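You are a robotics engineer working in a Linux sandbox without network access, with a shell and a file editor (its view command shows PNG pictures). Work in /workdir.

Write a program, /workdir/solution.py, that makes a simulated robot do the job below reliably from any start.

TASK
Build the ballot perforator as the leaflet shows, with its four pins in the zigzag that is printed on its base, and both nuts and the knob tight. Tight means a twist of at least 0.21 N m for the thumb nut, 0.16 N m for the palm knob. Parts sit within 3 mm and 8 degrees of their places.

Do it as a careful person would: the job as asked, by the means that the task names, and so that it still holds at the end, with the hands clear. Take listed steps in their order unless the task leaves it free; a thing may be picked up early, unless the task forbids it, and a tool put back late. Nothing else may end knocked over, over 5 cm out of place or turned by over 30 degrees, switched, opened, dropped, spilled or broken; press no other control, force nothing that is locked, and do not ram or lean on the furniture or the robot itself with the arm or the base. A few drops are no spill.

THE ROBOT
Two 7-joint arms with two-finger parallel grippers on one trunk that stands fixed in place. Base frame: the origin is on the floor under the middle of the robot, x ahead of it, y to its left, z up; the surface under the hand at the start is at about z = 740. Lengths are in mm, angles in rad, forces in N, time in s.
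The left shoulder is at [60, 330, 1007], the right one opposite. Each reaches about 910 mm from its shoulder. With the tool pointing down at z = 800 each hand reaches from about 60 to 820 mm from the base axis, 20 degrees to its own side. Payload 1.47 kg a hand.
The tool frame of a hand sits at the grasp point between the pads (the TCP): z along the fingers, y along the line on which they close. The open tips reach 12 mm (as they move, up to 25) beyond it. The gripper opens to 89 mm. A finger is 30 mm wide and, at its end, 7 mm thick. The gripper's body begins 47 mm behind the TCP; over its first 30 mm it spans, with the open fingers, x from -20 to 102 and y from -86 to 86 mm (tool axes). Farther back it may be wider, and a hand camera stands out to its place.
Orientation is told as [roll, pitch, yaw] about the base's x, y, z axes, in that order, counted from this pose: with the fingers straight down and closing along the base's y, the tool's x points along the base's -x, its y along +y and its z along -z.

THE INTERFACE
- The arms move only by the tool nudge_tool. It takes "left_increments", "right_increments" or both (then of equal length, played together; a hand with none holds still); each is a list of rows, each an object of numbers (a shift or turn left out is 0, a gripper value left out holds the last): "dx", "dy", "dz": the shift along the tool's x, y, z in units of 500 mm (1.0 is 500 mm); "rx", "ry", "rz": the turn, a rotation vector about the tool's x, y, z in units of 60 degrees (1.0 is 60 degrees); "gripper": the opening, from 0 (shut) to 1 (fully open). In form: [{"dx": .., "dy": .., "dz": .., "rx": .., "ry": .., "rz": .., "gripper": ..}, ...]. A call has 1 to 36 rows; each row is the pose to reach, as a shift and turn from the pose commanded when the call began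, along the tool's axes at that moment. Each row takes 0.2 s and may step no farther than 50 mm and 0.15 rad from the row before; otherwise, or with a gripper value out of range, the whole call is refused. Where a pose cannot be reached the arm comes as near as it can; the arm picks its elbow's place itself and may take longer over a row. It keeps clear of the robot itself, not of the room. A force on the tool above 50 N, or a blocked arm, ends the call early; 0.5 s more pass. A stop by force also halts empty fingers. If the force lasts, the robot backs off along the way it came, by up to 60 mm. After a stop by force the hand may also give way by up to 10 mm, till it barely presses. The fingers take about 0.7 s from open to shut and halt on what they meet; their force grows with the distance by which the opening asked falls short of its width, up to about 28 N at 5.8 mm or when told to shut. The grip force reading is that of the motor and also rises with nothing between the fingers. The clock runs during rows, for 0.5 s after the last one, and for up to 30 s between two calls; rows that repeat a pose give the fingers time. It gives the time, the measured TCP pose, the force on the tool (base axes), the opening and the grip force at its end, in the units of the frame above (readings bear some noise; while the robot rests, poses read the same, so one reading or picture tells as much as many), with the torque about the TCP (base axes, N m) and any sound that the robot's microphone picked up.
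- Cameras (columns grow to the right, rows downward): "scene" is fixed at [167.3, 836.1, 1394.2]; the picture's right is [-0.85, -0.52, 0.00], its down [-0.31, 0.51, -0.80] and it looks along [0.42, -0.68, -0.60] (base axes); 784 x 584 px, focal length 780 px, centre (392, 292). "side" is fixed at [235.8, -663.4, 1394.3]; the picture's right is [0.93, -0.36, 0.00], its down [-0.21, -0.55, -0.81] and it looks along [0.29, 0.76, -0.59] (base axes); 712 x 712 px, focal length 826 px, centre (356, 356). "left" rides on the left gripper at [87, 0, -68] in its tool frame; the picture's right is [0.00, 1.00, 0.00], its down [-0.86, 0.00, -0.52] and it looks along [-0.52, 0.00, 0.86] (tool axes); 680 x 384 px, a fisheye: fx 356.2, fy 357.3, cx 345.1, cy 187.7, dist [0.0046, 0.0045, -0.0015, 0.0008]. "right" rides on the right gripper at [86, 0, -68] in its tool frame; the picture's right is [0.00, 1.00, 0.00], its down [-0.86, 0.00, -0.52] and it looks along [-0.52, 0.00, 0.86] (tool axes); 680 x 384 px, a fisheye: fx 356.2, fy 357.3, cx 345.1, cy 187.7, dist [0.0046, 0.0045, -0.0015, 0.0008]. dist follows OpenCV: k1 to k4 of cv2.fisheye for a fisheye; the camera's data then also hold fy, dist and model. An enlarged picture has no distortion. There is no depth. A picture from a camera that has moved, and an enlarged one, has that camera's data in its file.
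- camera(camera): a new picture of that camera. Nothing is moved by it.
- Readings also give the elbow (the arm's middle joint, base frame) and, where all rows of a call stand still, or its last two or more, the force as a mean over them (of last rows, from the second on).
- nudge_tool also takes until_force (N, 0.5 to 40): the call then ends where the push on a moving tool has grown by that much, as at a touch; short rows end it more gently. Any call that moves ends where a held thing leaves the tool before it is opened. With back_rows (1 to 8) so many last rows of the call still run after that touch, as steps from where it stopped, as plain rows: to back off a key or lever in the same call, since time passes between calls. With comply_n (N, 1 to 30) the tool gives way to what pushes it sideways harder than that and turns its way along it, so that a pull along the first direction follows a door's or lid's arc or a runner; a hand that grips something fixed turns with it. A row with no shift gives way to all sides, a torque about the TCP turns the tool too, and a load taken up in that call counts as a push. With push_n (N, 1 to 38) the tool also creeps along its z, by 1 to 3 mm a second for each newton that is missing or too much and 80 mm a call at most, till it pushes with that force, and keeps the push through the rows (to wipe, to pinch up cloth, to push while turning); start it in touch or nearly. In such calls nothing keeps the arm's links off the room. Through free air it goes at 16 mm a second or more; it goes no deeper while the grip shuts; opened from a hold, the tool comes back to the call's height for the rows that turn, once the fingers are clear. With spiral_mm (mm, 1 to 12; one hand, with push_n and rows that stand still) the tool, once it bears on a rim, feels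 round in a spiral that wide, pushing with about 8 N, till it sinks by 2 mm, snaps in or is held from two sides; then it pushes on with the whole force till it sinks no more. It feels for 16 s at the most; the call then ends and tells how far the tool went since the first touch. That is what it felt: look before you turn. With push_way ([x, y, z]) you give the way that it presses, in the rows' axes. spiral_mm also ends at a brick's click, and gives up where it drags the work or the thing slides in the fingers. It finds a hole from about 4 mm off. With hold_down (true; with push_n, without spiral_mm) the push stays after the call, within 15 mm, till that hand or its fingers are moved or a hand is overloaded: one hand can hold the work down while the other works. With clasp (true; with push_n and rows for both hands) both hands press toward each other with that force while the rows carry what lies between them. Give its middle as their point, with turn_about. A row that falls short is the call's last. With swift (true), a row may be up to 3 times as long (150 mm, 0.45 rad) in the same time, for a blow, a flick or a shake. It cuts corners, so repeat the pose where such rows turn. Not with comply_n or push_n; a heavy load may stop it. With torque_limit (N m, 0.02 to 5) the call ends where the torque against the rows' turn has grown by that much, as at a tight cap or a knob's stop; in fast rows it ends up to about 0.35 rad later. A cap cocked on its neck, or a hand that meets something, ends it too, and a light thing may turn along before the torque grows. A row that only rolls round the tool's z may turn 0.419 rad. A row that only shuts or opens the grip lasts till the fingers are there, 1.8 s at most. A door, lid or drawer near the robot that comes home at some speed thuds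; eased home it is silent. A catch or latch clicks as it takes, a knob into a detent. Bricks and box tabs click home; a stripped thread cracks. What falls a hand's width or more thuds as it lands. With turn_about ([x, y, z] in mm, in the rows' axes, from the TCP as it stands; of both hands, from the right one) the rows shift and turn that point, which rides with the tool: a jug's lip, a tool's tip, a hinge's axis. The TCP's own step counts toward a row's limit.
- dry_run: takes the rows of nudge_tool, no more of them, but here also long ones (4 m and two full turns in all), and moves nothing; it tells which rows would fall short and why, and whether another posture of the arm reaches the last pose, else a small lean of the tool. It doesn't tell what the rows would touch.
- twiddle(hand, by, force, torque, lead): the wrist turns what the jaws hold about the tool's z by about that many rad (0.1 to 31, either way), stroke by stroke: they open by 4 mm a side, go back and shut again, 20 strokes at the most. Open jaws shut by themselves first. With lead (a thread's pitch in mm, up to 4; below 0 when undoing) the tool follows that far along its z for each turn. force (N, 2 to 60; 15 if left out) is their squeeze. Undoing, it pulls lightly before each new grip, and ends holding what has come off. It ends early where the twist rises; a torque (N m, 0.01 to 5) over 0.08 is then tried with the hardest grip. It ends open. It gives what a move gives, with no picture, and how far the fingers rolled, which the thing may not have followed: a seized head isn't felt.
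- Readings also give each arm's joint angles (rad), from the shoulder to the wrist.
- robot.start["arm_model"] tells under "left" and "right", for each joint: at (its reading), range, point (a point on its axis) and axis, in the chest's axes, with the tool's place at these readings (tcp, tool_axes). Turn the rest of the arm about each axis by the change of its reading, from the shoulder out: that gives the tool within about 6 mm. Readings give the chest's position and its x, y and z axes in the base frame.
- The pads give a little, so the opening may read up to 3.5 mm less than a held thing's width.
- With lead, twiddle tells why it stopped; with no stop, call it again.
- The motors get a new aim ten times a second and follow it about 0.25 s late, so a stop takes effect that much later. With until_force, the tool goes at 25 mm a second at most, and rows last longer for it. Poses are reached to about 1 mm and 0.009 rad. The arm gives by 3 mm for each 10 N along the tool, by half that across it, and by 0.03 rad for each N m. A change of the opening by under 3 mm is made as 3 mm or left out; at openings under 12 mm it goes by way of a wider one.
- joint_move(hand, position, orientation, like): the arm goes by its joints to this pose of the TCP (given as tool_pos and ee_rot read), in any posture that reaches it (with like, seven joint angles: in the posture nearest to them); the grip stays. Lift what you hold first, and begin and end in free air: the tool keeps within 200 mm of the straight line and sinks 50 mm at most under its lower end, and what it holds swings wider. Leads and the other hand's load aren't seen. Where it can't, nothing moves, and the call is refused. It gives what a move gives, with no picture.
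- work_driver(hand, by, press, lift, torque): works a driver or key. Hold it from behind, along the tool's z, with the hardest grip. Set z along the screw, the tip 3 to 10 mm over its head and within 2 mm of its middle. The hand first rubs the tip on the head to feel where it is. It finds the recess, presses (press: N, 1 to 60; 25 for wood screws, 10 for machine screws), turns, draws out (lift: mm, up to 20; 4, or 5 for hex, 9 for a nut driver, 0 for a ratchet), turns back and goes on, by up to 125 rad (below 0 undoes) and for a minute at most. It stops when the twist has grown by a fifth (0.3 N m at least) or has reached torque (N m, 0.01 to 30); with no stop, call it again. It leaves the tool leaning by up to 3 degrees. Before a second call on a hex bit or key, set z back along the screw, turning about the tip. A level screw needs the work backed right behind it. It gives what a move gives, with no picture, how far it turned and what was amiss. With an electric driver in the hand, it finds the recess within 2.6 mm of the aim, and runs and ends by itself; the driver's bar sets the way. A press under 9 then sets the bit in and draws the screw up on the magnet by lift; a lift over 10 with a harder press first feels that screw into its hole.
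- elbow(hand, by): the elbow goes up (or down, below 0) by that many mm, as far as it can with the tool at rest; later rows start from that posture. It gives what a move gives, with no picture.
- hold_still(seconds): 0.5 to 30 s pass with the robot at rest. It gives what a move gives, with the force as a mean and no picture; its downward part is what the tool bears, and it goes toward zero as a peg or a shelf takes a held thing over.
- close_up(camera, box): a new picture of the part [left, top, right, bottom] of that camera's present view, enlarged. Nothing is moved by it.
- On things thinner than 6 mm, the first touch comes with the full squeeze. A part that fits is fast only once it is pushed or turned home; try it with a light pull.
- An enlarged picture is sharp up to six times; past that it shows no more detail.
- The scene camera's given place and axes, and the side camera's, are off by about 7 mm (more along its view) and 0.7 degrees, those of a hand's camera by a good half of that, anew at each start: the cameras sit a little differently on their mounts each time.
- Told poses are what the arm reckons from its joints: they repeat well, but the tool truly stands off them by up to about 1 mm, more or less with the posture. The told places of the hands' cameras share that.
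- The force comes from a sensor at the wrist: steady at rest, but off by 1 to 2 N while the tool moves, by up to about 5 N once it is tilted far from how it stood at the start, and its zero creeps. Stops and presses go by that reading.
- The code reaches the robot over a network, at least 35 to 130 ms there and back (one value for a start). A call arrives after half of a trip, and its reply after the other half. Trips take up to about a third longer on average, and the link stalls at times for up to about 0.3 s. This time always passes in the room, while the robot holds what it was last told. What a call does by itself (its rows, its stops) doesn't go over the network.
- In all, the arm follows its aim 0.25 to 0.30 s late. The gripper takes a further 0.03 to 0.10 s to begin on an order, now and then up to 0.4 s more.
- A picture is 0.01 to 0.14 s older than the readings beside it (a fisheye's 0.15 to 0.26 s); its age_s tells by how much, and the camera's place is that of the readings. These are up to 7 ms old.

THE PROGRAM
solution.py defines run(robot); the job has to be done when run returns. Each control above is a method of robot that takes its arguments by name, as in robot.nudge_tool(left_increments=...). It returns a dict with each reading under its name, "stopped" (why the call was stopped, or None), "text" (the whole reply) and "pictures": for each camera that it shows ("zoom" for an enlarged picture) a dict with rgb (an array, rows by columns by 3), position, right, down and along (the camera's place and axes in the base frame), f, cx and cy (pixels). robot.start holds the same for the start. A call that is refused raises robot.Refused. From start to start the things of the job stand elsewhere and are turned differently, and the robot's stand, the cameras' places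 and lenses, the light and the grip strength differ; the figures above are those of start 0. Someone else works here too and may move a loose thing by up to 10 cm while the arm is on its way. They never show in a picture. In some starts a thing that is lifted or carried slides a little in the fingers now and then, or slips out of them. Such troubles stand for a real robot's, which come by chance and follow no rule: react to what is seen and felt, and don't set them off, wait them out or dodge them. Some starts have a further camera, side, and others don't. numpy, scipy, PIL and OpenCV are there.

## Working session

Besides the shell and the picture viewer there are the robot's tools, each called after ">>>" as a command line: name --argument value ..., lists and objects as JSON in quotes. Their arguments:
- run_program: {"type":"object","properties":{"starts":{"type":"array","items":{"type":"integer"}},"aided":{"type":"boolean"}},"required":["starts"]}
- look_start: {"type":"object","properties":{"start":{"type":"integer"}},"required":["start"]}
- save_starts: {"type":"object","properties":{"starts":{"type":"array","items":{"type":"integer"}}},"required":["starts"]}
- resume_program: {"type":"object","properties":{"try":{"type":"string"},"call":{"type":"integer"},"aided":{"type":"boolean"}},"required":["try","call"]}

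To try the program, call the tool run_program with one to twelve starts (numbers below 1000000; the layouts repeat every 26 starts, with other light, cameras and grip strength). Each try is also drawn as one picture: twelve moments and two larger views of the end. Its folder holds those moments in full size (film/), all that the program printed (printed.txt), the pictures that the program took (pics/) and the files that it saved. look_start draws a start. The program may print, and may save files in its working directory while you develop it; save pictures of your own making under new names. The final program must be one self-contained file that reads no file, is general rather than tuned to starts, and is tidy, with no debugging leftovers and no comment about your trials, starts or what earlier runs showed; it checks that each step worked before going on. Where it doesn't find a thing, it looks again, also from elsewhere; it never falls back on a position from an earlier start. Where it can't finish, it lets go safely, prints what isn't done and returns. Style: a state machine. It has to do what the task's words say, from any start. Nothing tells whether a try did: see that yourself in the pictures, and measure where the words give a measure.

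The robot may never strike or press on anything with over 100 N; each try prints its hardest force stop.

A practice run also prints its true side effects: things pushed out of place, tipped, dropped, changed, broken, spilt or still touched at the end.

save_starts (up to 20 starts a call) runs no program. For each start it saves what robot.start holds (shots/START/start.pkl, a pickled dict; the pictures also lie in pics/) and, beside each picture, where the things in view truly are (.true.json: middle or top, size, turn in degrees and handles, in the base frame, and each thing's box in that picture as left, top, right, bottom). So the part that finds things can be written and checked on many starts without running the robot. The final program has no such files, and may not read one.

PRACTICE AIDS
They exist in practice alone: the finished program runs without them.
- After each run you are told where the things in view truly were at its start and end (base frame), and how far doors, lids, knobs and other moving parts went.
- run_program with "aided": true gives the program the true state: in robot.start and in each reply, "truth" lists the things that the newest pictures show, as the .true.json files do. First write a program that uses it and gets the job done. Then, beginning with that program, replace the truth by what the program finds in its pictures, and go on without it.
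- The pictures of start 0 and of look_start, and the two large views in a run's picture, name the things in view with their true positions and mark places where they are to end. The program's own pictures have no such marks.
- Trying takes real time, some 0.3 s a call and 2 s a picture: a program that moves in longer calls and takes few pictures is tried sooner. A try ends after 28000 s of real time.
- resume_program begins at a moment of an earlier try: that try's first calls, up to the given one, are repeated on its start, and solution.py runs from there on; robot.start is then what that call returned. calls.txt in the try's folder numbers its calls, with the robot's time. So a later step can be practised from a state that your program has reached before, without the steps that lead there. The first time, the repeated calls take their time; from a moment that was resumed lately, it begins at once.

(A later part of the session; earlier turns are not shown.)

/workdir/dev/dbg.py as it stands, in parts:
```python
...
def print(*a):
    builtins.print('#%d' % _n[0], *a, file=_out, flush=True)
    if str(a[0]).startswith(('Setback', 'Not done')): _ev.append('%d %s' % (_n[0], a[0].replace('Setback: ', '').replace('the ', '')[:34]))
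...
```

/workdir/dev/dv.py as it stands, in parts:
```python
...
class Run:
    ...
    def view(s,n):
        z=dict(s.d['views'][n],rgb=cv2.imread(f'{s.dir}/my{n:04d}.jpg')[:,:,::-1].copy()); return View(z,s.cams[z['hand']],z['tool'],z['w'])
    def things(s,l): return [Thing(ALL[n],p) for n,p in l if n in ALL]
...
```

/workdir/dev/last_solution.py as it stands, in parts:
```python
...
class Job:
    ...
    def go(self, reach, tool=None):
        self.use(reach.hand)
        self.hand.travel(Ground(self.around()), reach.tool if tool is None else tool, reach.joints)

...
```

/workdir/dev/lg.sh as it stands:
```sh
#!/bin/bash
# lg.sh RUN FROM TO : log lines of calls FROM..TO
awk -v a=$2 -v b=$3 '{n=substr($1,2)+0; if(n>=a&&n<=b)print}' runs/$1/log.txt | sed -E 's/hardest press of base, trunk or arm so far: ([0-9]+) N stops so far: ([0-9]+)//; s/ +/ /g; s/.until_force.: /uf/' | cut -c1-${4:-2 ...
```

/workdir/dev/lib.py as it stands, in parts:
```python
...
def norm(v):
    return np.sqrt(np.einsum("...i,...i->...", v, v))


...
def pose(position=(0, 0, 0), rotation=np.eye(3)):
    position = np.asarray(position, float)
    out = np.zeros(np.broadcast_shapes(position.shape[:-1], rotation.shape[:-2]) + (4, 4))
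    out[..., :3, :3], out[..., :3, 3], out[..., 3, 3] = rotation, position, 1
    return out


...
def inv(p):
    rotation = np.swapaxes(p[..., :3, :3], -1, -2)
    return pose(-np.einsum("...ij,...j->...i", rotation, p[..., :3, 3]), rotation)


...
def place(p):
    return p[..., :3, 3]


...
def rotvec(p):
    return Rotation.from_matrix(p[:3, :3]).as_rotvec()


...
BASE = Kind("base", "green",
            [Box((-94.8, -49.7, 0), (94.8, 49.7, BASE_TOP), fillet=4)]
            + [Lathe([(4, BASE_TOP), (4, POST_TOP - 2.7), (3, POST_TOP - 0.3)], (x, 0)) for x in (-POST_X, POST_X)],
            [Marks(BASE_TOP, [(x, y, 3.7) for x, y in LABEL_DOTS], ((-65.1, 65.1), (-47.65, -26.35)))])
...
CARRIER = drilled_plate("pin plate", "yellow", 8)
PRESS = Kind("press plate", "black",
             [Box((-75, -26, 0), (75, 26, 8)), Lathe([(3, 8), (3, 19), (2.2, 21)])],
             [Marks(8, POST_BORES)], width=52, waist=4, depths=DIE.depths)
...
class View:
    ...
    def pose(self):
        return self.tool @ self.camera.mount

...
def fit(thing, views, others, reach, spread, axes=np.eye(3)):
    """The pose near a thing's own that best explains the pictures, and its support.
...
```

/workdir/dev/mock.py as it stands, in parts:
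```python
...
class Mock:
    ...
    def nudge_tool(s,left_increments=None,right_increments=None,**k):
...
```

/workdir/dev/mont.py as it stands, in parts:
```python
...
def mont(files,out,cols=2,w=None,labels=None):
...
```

```bash
cd /workdir; dev/lg.sh 015_start6 424 435 150; cd dev; python - <<'E'
from dv import *
r=Run('015_start6')
last={}
for n,t in r.d['truth']:
    k=(t['name'],round(t['centre'][0]/6),round(t['centre'][1]/6))
    if t['centre'][2]>760 and norm(np.array(t['centre'][:2])-(420,132))<80 and last.get(k)!=t['centre']: print(n,t['name'],t['centre'],end='; '); last[k]=t['centre']
E
ls ../runs/015_start6 | grep -v "^my"; python dv.py 015_start6 435 530 936
```

```text
#424 fit base q 0.73 [-0.85 -1.15 -0.56] [-0.08 -0. 0.26]
#425 r nudge 3 p 417.8 131.9 883.0 F -0.2 -0.8 -2.3 w 51.9 27.6
#426 fit press plate q 0.80 [-0.03 -0.02 0.06] [-0.2 -0.08 0.01]
#426 fit press plate q 0.83 [ 2.31 -0.12 -0.43] [ -0.16 -11.63 -0.09]
#426 insert
#427 r nudge 8 {uf6} p 418.1 132.1 870.0 F -0.2 -0.7 -1.9 w 51.9 27.6
#428 r nudge 7 p 418.0 132.2 864.7 F -0.2 -0.7 -1.7 w 51.9 27.9
#428 probed press plate 26.0 [0. 0.] [0. 0. 0.]
#429 r nudge 8 {uf6} p 417.8 131.7 851.7 F -0.2 -0.8 -1.9 w 51.9 27.7
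#430 r nudge 7 p 418.1 132.0 847.0 F 0.2 -0.4 -1.7 w 51.9 27.3
#430 probed press plate 8.0 [0. 0.] [0. 0. 0.]
#431 r nudge 1 {uf5} p 418.2 132.2 843.4 F -0.2 -0.7 -2.0 w 51.9 27.5
#432 r nudge 3 {uf4} p 417.9 132.0 842.7 F -0.6 -0.9 -0.6 w 51.9 28.1
#433 r nudge 1 p 418.2 132.1 841.5 F -0.4 -0.7 0.2 w 61.5 0.1
#434 r nudge 3 p 417.4 132.0 898.3 F -0.1 -0.6 -0.1 w 61.5 0.1
#434 verify
#435 fit press plate q 0.80 [ 0.16 -0.32 0.89] [-0.03 0.49 -0.17]
#435 VERIFY press plate 0.81 [ 0.2 -0.34 1.18]
#435 done
#435 Fitted: press plate.
#435 choose
#435 PART thumb nut [583. 212. 747.] left cost 0.0 pitch/roll [0. 0.]
#435 approach
3 perforator base [419.0, 132.0, 792.0]; 73 die plate [419.0, 131.0, 864.0]; 106 die plate [420.0, 132.0, 764.0]; 125 guide plate [419.0, 132.0, 865.0]; 134 guide plate [419.0, 131.0, 773.0]; 205 buffer sleeve [480.0, 116.0, 886.0]; 207 buffer sleeve [479.0, 116.0, 871.0]; 227 buffer sleeve [480.0, 115.0, 788.0]; 240 buffer sleeve [359.0, 148.0, 886.0]; 242 buffer sleeve [359.0, 148.0, 871.0]; 257 buffer sleeve [359.0, 148.0, 788.0]; 280 pin plate [419.0, 132.0, 864.0]; 292 pin plate [420.0, 132.0, 802.0]; 310 marking pin [404.0, 121.0, 858.0]; 312 marking pin [405.0, 121.0, 844.0]; 319 marking pin [405.0, 121.0, 795.0]; 319 buffer sleeve [480.0, 116.0, 788.0]; 340 marking pin [448.0, 110.0, 858.0]; 342 marking pin [448.0, 110.0, 843.0]; 349 guide plate [419.0, 132.0, 773.0]; 349 marking pin [405.0, 122.0, 795.0]; 349 marking pin [448.0, 110.0, 795.0]; 373 marking pin [433.0, 143.0, 858.0]; 375 marking pin [434.0, 142.0, 843.0]; 382 marking pin [405.0, 121.0, 795.0]; 382 marking pin [434.0, 143.0, 795.0]; 401 marking pin [392.0, 153.0, 859.0]; 403 marking pin [392.0, 154.0, 844.0]; 410 marking pin [391.0, 154.0, 795.0]; 410 marking pin [434.0, 142.0,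 795.0]; 426 press plate [418.0, 131.0, 869.0]; 435 press plate [418.0, 132.0, 829.0]; 435 marking pin [434.0, 143.0, 795.0]; 452 thumb nut [478.0, 118.0, 883.0]; 454 thumb nut [479.0, 116.0, 868.0]; 459 press plate [418.0, 132.0, 828.0]; 459 buffer sleeve [360.0, 148.0, 788.0]; 459 thumb nut [479.0, 116.0, 841.0]; 466 thumb nut [479.0, 116.0, 840.0]; 473 thumb nut [479.0, 116.0, 839.0]; 487 thumb nut [479.0, 116.0, 838.0]; 494 thumb nut [479.0, 116.0, 837.0]; 501 thumb nut [479.0, 116.0, 836.0]; 508 thumb nut [479.0, 116.0, 835.0]; 515 press plate [419.0, 132.0, 829.0]; 515 thumb nut [479.0, 116.0, 834.0]; 530 press plate [419.0, 133.0, 830.0]; 563 thumb nut [360.0, 146.0, 883.0]; 565 thumb nut [359.0, 147.0, 868.0]; 570 perforator base [419.0, 131.0, 792.0]; 570 die plate [419.0, 132.0, 764.0]; 570 guide plate [419.0, 131.0, 773.0]; 570 pin plate [419.0, 132.0, 802.0]; 570 press plate [419.0, 132.0, 830.0]; 570 marking pin [433.0, 143.0, 795.0]; 570 marking pin [447.0, 110.0, 795.0]; 570 buffer sleeve [359.0, 147.0, 788.0]; 570 buffer sleeve [479.0, 116.0, 788.0]; 570 thumb nut [359.0, 147.0, 842.0]; 591 marking pin [433.0, 142.0, 795.0]; 619 marking pin [433.0, 143.0, 795.0]; 758 palm knob [419.0, 131.0, 885.0]; 760 palm knob [419.0, 131.0, 870.0]; 765 marking pin [391.0, 153.0, 795.0]; 765 marking pin [433.0, 142.0, 795.0]; 765 marking pin [447.0, 109.0, 795.0]; 765 palm knob [420.0, 132.0, 851.0]; 773 press plate [420.0, 132.0, 830.0]; 773 marking pin [448.0, 109.0, 795.0]; 773 palm knob [421.0, 132.0, 851.0]; 780 press plate [419.0, 132.0, 830.0]; 780 palm knob [420.0, 132.0, 851.0]; 787 press plate [420.0, 132.0, 830.0]; 787 palm knob [421.0, 132.0, 851.0]; 892 perforator base [419.0, 132.0, 792.0]; calls.txt
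dbg.pkl
film
film.png
log.txt
pics
printed.txt
solution.py
```

View /workdir/v/a.png

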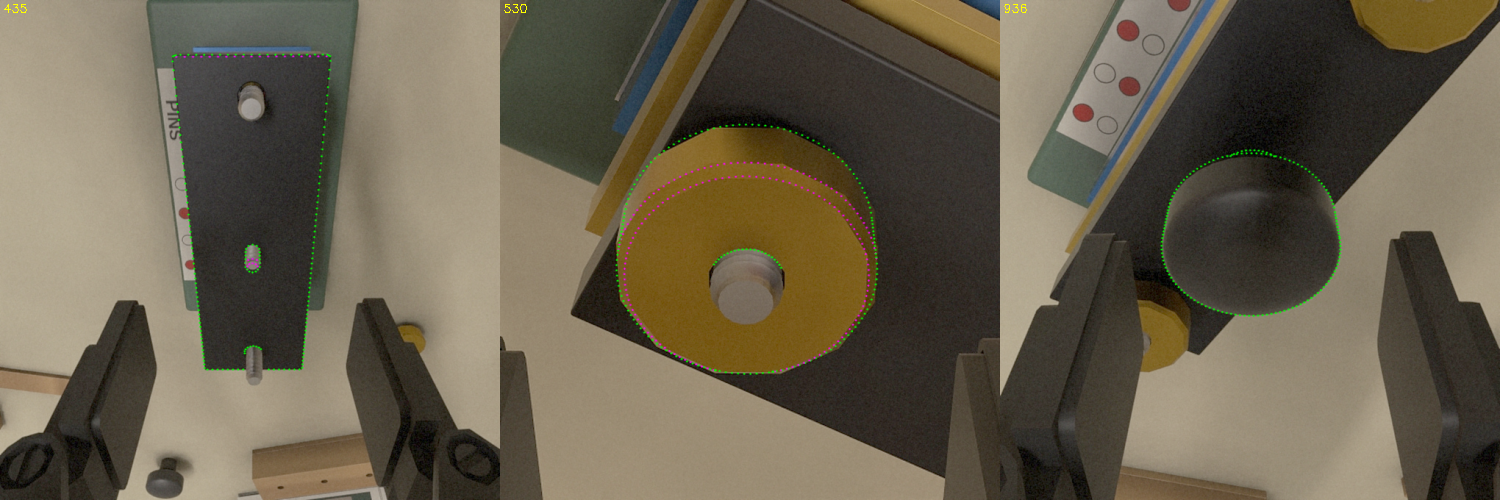

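```bash
cd /workdir/dev; python - <<'E'
from dv import *
r=Run('015_start6')
for n in (435,452,563,758,767,936,938,945,947,949,951,953,955,957):
    if n not in r.d['views']: continue
    v=r.view(n); T=r.things(r.d['things']); B=[t for t in T if t.kind is BASE][0]; out=[]
    for K in (CARRIER,PRESS):
        P=[t for t in T if t.kind is K][0]
        w,q=fit(P,[v],T,6,(2,2,2,2,2,1),P.pose[:3,:3]); L=inv(B.pose)@w
        out+=[K.name,'%.2f'%q,place(L),np.degrees(rotvec(L))]
    print(n,*out)
E
cd ..; dev/lg.sh 015_start6 512 529 150 | grep nudge; python -c "
import json
for t in json.load(open('shots/6/pics/000_scene.true.json'))['things']:
    if any(k in t['name'] for k in ('nut','knob','press','marking')): print({k:v for k,v in t.items() if k!='box'})
" 2>&1 | cut -c1-220 | head -6
```

```text
435 pin plate 0.69 [-0.38  1.47 57.55] [-0.08 -1.86  0.47] press plate 0.82 [-0.03 -1.08 78.44] [-0.21  0.06  0.38]
452 pin plate 0.86 [ 1.05 -0.78 58.7 ] [ 0.32 -0.07  0.31] press plate 0.83 [ 0.49 -1.22 79.54] [1.16 0.19 0.07]
563 pin plate 0.78 [ 0.91  0.01 56.8 ] [-2.04 -0.01  0.68] press plate 0.72 [ 0.05  0.06 79.83] [-0.11  1.37  0.03]
758 pin plate 0.77 [ 0.28 -0.75 57.27] [-0.85 -1.27  0.54] press plate 0.72 [-0.26 -0.57 79.17] [-1.62  1.18  0.54]
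767 pin plate 0.73 [ 0.03 -0.44 57.98] [-0.55 -0.35  0.62] press plate 0.65 [-2.07 -0.35 79.45] [-1.04  1.09 -0.11]
936 pin plate 0.54 [-0.32  0.1  57.75] [-0.2   0.34 -0.04] press plate 0.72 [-0.84 -0.51 79.25] [-2.39  1.41  0.77]
955 pin plate 0.88 [ 1.63 -0.67 58.99] [0.55 0.38 0.27] press plate 0.80 [-0.17 -1.13 78.74] [0.21 2.21 0.92]
957 pin plate 0.00 [-0.  0. 58.] [-0.  0. -0.] press plate 0.75 [ 1.23 -1.11 79.16] [0.29 2.19 0.85]
#512 l nudge 1 p 479.1 115.2 854.3 F -2.1 0.2 1.7 w 28.7 28.1
#513 l nudge 29 {'push_n': 4, 'torque_limit': 0.1} p 479.1 115.1 853.5 F -0.8 0.9 4.1 T -0.04 0.0 0.05 j7 -2.077 w 28.7 27.5
#514 l nudge 1 p 479.0 115.3 852.6 F -0.1 -0.1 1.7 w 38.0 0.0
#516 l nudge 29 p 479.5 115.3 852.5 F 0.1 -0.2 1.1 T 0.03 0.01 0.02 j7 2.049 w 38.0 0.0
#518 l nudge 1 p 479.2 115.2 853.6 F -0.3 -0.2 1.5 w 38.0 0.1
#519 l nudge 1 p 479.1 115.2 853.7 F -1.0 -0.5 1.4 w 28.7 27.7
#520 l nudge 29 {'push_n': 4, 'torque_limit': 0.1} p 478.9 115.3 853.2 F 0.7 0.4 1.7 T -0.02 0.04 -0.04 j7 -0.283 w 28.7 27.7 stopped in row 17 (left 
#521 l nudge 5 p 478.9 115.3 853.2 F 0.4 0.1 1.0 T -0.03 0.03 0.07 j7 -0.356 w 28.7 27.9
#522 l nudge 5 p 478.9 115.3 853.2 F -0.1 0.0 1.0 T -0.05 0.01 0.07 j7 -0.435 w 28.7 27.4
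#523 l nudge 5 p 478.9 115.3 853.1 F 0.1 -0.3 1.1 T 0.02 0.04 0.05 j7 -0.51 w 28.7 28.0
#524 l nudge 5 p 478.9 115.3 853.1 F 0.1 0.4 1.0 T -0.04 0.01 0.04 j7 -0.59 w 28.7 28.3
#525 l nudge 5 p 478.9 115.3 853.1 F -0.2 0.3 1.0 T -0.02 -0.04 0.03 j7 -0.67 w 28.7 27.7
#526 l nudge 5 p 478.9 115.4 853.1 F -0.1 0.1 0.9 T -0.03 0.02 0.06 j7 -0.749 w 28.7 28.7
#527 l nudge 5 p 478.9 115.4 853.1 F -0.1 -0.5 0.9 T 0.04 0.02 0.04 j7 -0.824 w 28.7 27.9
#528 l nudge 1 p 478.9 115.4 853.1 F 0.0 -0.2 0.9 w 38.0 0.1
#529 l nudge 2 p 478.4 115.7 892.7 F -0.3 0.0 1.3 w 38.0 0.1
{'name': 'press plate', 'centre': [617.0, -87.0, 759.0], 'size': [150.0, 52.0, 21.0], 'yaw': 100.0, 'tilt': 7, 'foot_top_z': [740.0, 779.0]}
{'name': 'marking pin', 'centre': [622.0, 83.0, 745.0], 'size': [12.0, 12.0, 46.0], 'yaw': 172.0, 'tilt': 83, 'foot_top_z': [735.0, 754.0]}
{'name': 'marking pin', 'centre': [682.0, -227.0, 745.0], 'size': [12.0, 12.0, 46.0], 'yaw': 116.0, 'tilt': 83, 'foot_top_z': [736.0, 754.0]}
{'name': 'marking pin', 'centre': [794.0, 470.0, 745.0], 'size': [12.0, 12.0, 46.0], 'yaw': -123.0, 'tilt': 83, 'foot_top_z': [736.0, 754.0]}
{'name': 'marking pin', 'centre': [666.0, 140.0, 745.0], 'size': [12.0, 12.0, 46.0], 'yaw': 7.0, 'tilt': 83, 'foot_top_z': [736.0, 754.0]}
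{'name': 'thumb nut', 'centre': [830.0, -224.0, 747.0], 'size': [30.0, 30.0, 14.0], 'yaw': -94.0, 'tilt': 0, 'foot_top_z': [740.0, 754.0]}
```

```bash
cd /workdir; cat dev/raw.py; cat dev/resume.py; cat dev/build.sh; sed -n '517,522p' runs/015_start6/calls.txt | cut -c1-120
```

```text
import numpy as np, pickle, time
out=open('log.txt','w')
def P(*a): print(*a,file=out,flush=True)
def show(r,tag='',h='left'):
    P(tag,'t',r['time'],'p',*r[h+'_tool_pos'],'r',*r[h+'_ee_rot'],'F',*r[h+'_wrist_force'],'T',*r[h+'_torque'],'w',r[h+'_grip_width'],r[h+'_grasp_force'],*[l[:230] for l in r['text'].split('\n') if l and not l.startswith(('left','right','chest','time'))]); return r
def go(robot,d,n=1,h='left',**k):
    return robot.nudge_tool(**{h+'_increments':[dict(zip(('dx','dy','dz'),(np.array(d,float)/500*(i+1)/n).tolist())) for i in range(n)]},**k)
"""resume.py RUN:CALL ... -> solution.py that goes on from the last snapshot at or before CALL"""
import sys,pickle,base64,os
os.system('/workdir/dev/build.sh dev/dbg.py')
for a in sys.argv[1:]:
    r,c=a.split(':'); S=pickle.load(open(f'/workdir/runs/{r}/dbg.pkl','rb'))['snaps']; n=max(k for k in S if k<=int(c)); print(r,'call',n,S[n][:2])
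    open('/workdir/solution.py','a').write('_SNAP.append(%r)\n'%base64.b64encode(pickle.dumps((n,S[n]))))
#!/bin/bash
# builds dev/lib.py (for offline use) and, with arguments, solution.py = src + the given files
cd /workdir; cat src/*.py > dev/lib.py
if [ "$1" = final ]; then cat src/*.py > solution.py; elif [ -n "$1" ]; then cat src/*.py "$@" > solution.py; fi
517 908.8 s close_up
518 909.8 s nudge_tool
519 910.8 s nudge_tool
520 915.9 s nudge_tool
521 917.4 s nudge_tool
522 919.0 s nudge_tool
```

```bash
cd /workdir; cp solution.py dev/last_solution.py; cat dev/raw.py > solution.py; cat >> solution.py <<'E'
def tr(robot):
    r=robot.camera(camera='left'); T=r.get('truth') or []
    P(*[(t['name'],t['centre'],t.get('tilt'),t.get('yaw')) for t in (T.get('things',[]) if isinstance(T,dict) else T) if isinstance(t,dict) and t.get('centre',[0,0,0])[2]>790 and 'marking' not in t['name']])
def roll(robot,a,n,**k): return robot.nudge_tool(left_increments=[dict(rz=a/(np.pi/3)*min((i+1)/n,1)) for i in range(n)],**k)
def run(robot):
    top=0
    for s in range(4):
        tr(robot)
        for k in range(14):
            r=roll(robot,0.3,4); P(s,k,r['left_tool_pos'][2],r['left_wrist_force'][2],r['left_torque'][2],r['left_grip_width'],*[l[:100] for l in r['text'].split('\n') if 'sound' in l or 'hear' in l]); top=max(top,r['left_torque'][2])
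            if r['left_torque'][2]>0.5: tr(robot); return
        if top>0.25: tr(robot); return
        robot.nudge_tool(left_increments=[dict(gripper=0.43)]); roll(robot,-4.19,12); go(robot,(0,0,0.8)); robot.nudge_tool(left_increments=[dict(gripper=0)])
E
```

```text
(no output)
```

>>> resume_program --try "015_start6" --call 519 --aided true

```text
start 6: the program ran to its end; ended at 977 s after 51 calls; force stops 0; side effects: pf head is still touched; pf nut1 is still touched; picture: runs/016_start6/film.png
truly, at the start (base frame, mm): perforator base middle [419.0, 132.0, 792.0], turned -15.0 degrees; die plate middle [476.0, 472.0, 751.0], turned -45.0 degrees; guide plate middle [668.0, 327.0, 754.0], turned -121.0 degrees; pin plate middle [422.0, -151.0, 744.0], turned -31.0 degrees; press plate middle [617.0, -87.0, 759.0], turned 100.0 degrees; marking pin middle [622.0, 83.0, 745.0], turned 172.0 degrees; marking pin middle [682.0, -227.0, 745.0], turned 116.0 degrees; marking pin middle [794.0, 470.0, 745.0], turned -123.0 degrees; marking pin middle [666.0, 140.0, 745.0], turned 7.0 degrees; buffer sleeve middle [569.0, 123.0, 750.0], turned 179.0 degrees; buffer sleeve middle [459.0, 241.0, 750.0], turned -3.0 degrees; thumb nut middle [830.0, -224.0, 747.0], turned -94.0 degrees; thumb nut middle [582.0, 212.0, 747.0], turned -58.0 degrees; palm knob middle [706.0, -42.0, 756.0], turned 23.0 degrees; plate rest middle [560.0, -92.0, 746.0], turned -117.0 degrees; plate rest middle [595.0, 375.0, 746.0], turned -90.0 degrees
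truly, at the end (base frame, mm): perforator base middle [419.0, 132.0, 792.0], turned -15.0 degrees; die plate middle [420.0, 132.0, 764.0], turned 165.0 degrees; guide plate middle [419.0, 132.0, 773.0], turned 165.0 degrees; pin plate middle [419.0, 132.0, 802.0], turned -15.0 degrees; press plate middle [420.0, 132.0, 831.0], turned 165.0 degrees; marking pin middle [405.0, 121.0, 795.0], turned 158.0 degrees; marking pin middle [390.0, 154.0, 796.0], turned -161.0 degrees; marking pin middle [433.0, 142.0, 796.0], turned -15.0 degrees; marking pin middle [447.0, 110.0, 794.0], turned 165.0 degrees; buffer sleeve middle [359.0, 148.0, 788.0], turned -151.0 degrees; buffer sleeve middle [479.0, 116.0, 788.0], turned -6.0 degrees; thumb nut middle [830.0, -224.0, 747.0], turned -94.0 degrees; thumb nut middle [479.0, 116.0, 832.0], turned -160.0 degrees; palm knob middle [706.0, -42.0, 756.0], turned 23.0 degrees; plate rest middle [560.0, -92.0, 746.0], turned -117.0 degrees; pin block middle [730.0, 140.0, 755.0], turned -90.0 degrees
```

```bash
cd /workdir; awk '/^\(/{print; next}{printf "%s | ", $0}' runs/016_start6/log.txt | cut -c1-700; ls runs/016_start6/film runs/016_start6/pics | tail -22 | tr '\n' ' '
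```

```text
('perforator base', [419.0, 132.0, 792.0], 0, -15.0) ('pin plate', [420.0, 132.0, 802.0], 0, -15.0) ('press plate', [419.0, 132.0, 829.0], 1, 165.0) ('thumb nut', [479.0, 116.0, 834.0], 0, 75.0)
0 0 853.6 1.3 0.04 28.7 | 0 1 853.6 1.3 0.02 28.7 | 0 2 853.5 0.9 0.02 28.7 | 0 3 853.4 0.9 0.02 28.7 | 0 4 853.4 0.7 0.04 28.7 | 0 5 853.3 1.0 0.02 28.7 | 0 6 853.2 1.0 0.04 28.7 | 0 7 853.2 0.8 0.07 28.7 | 0 8 852.9 1.0 0.01 28.7 | 0 9 852.9 1.0 0.05 28.7 | 0 10 852.8 0.8 0.09 28.7 | 0 11 852.8 1.2 0.1 28.7 | 0 12 852.7 0.8 0.08 28.7 | 0 13 852.6 1.2 0.04 28.7 | ('perforator base', [419.0, 132.0, 792.0], 0, -15.0) ('pin plate', [420.0, 132.0, 802.0], 0, -15.0) ('press plate', [420.0, 132.0, 830.0], 4, 165.0) ('thumb nut', [479.0, 116.0, 834.0], 0, -166.0)
1 0 853.1 1.0 0.08 28.7 | 1 1 853.1 1.4 0.09 28.7 | 1 2 853.0 1.5 0.05 28.7 | 1 3 852.9 1.7 0.06 28.7 | 1 4 852.9 1.7 0.06 28.7 | 1 5 852.8 1.2 0.11 28.7 | 1 6 852.8 0.8 0.13 28.7 | 1 7 852.7 0.7 0.13 28.7 | 1 8 852.5 1.1 0.04 28.7 | 1 9 852.4 0.8 0.07 28.7 | 1 10 852.4 1.1 0.12 28.7 | 1 11 852.3 1.0 0.23 28.7 | 1 12 852.3 1.2 0.05 28.7 | 1 13 852.2 0.7 0.05 28.7 | ('perforator base', [419.0, 132.0, 792.0], 0, -15.0) ('pin plate', [419.0, 132.0, 802.0], 1, -15.0) ('press plate', [420.0, 132.0, 831.0], 6, 165.0) ('thumb nut', [479.0, 116.0, 833.0], 0, -46.0)
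2 0 852.8 0.5 0.14 28.7 | 2 1 852.8 1.0 0.12 28.7 | 2 2 852.7 0.8 0.07 28.7 | 2 3 852.6 0.8 0.06 28.7 | 2 4 852.6 1.0 0.05 28.7 | 2 5 852.5 1.1 0.16 28.7 | 2 6 852.4 1.2 0.44 29.6 | 2 7 852.1 1.3 0.24 29.6 | 2 8 852.0 0.9 0.34 29.6 | 2 9 852.1 0.9 0.32 29.3 | 2 10 851.9 1.0 0.66 29.9 | ('perforator base', [419.0, 132.0, 792.0], 0, -15.0) ('pin plate', [419.0, 132.0, 802.0], 2, -15.0) ('press plate', [420.0, 132.0, 831.0], 6, 165.0) ('thumb nut', [479.0, 116.0, 832.0], 0, -160.0)
00_0s.png 01_35s.png 02_72s.png 03_125s.png 04_174s.png 05_243s.png 06_303s.png 07_425s.png 08_586s.png 09_723s.png 10_855s.png 11_977s.png  runs/016_start6/pics: 575_left.json 575_left.png 594_left.json 594_left.png 614_left.json 614_left.png 626_left.json 626_left.png 
```

```bash
cd /workdir/dev; python - <<'E'
from dv import *
r=Run('015_start6')
a=cv2.imread('/workdir/runs/016_start6/pics/626_left.png')[:,:,::-1]
mont([r.view(452).rgb,r.view(563).rgb,np.ascontiguousarray(a[:,148:532])],'/workdir/v/a.png',3,600,['452','563','626'])
E
```

```text
(no output)
```

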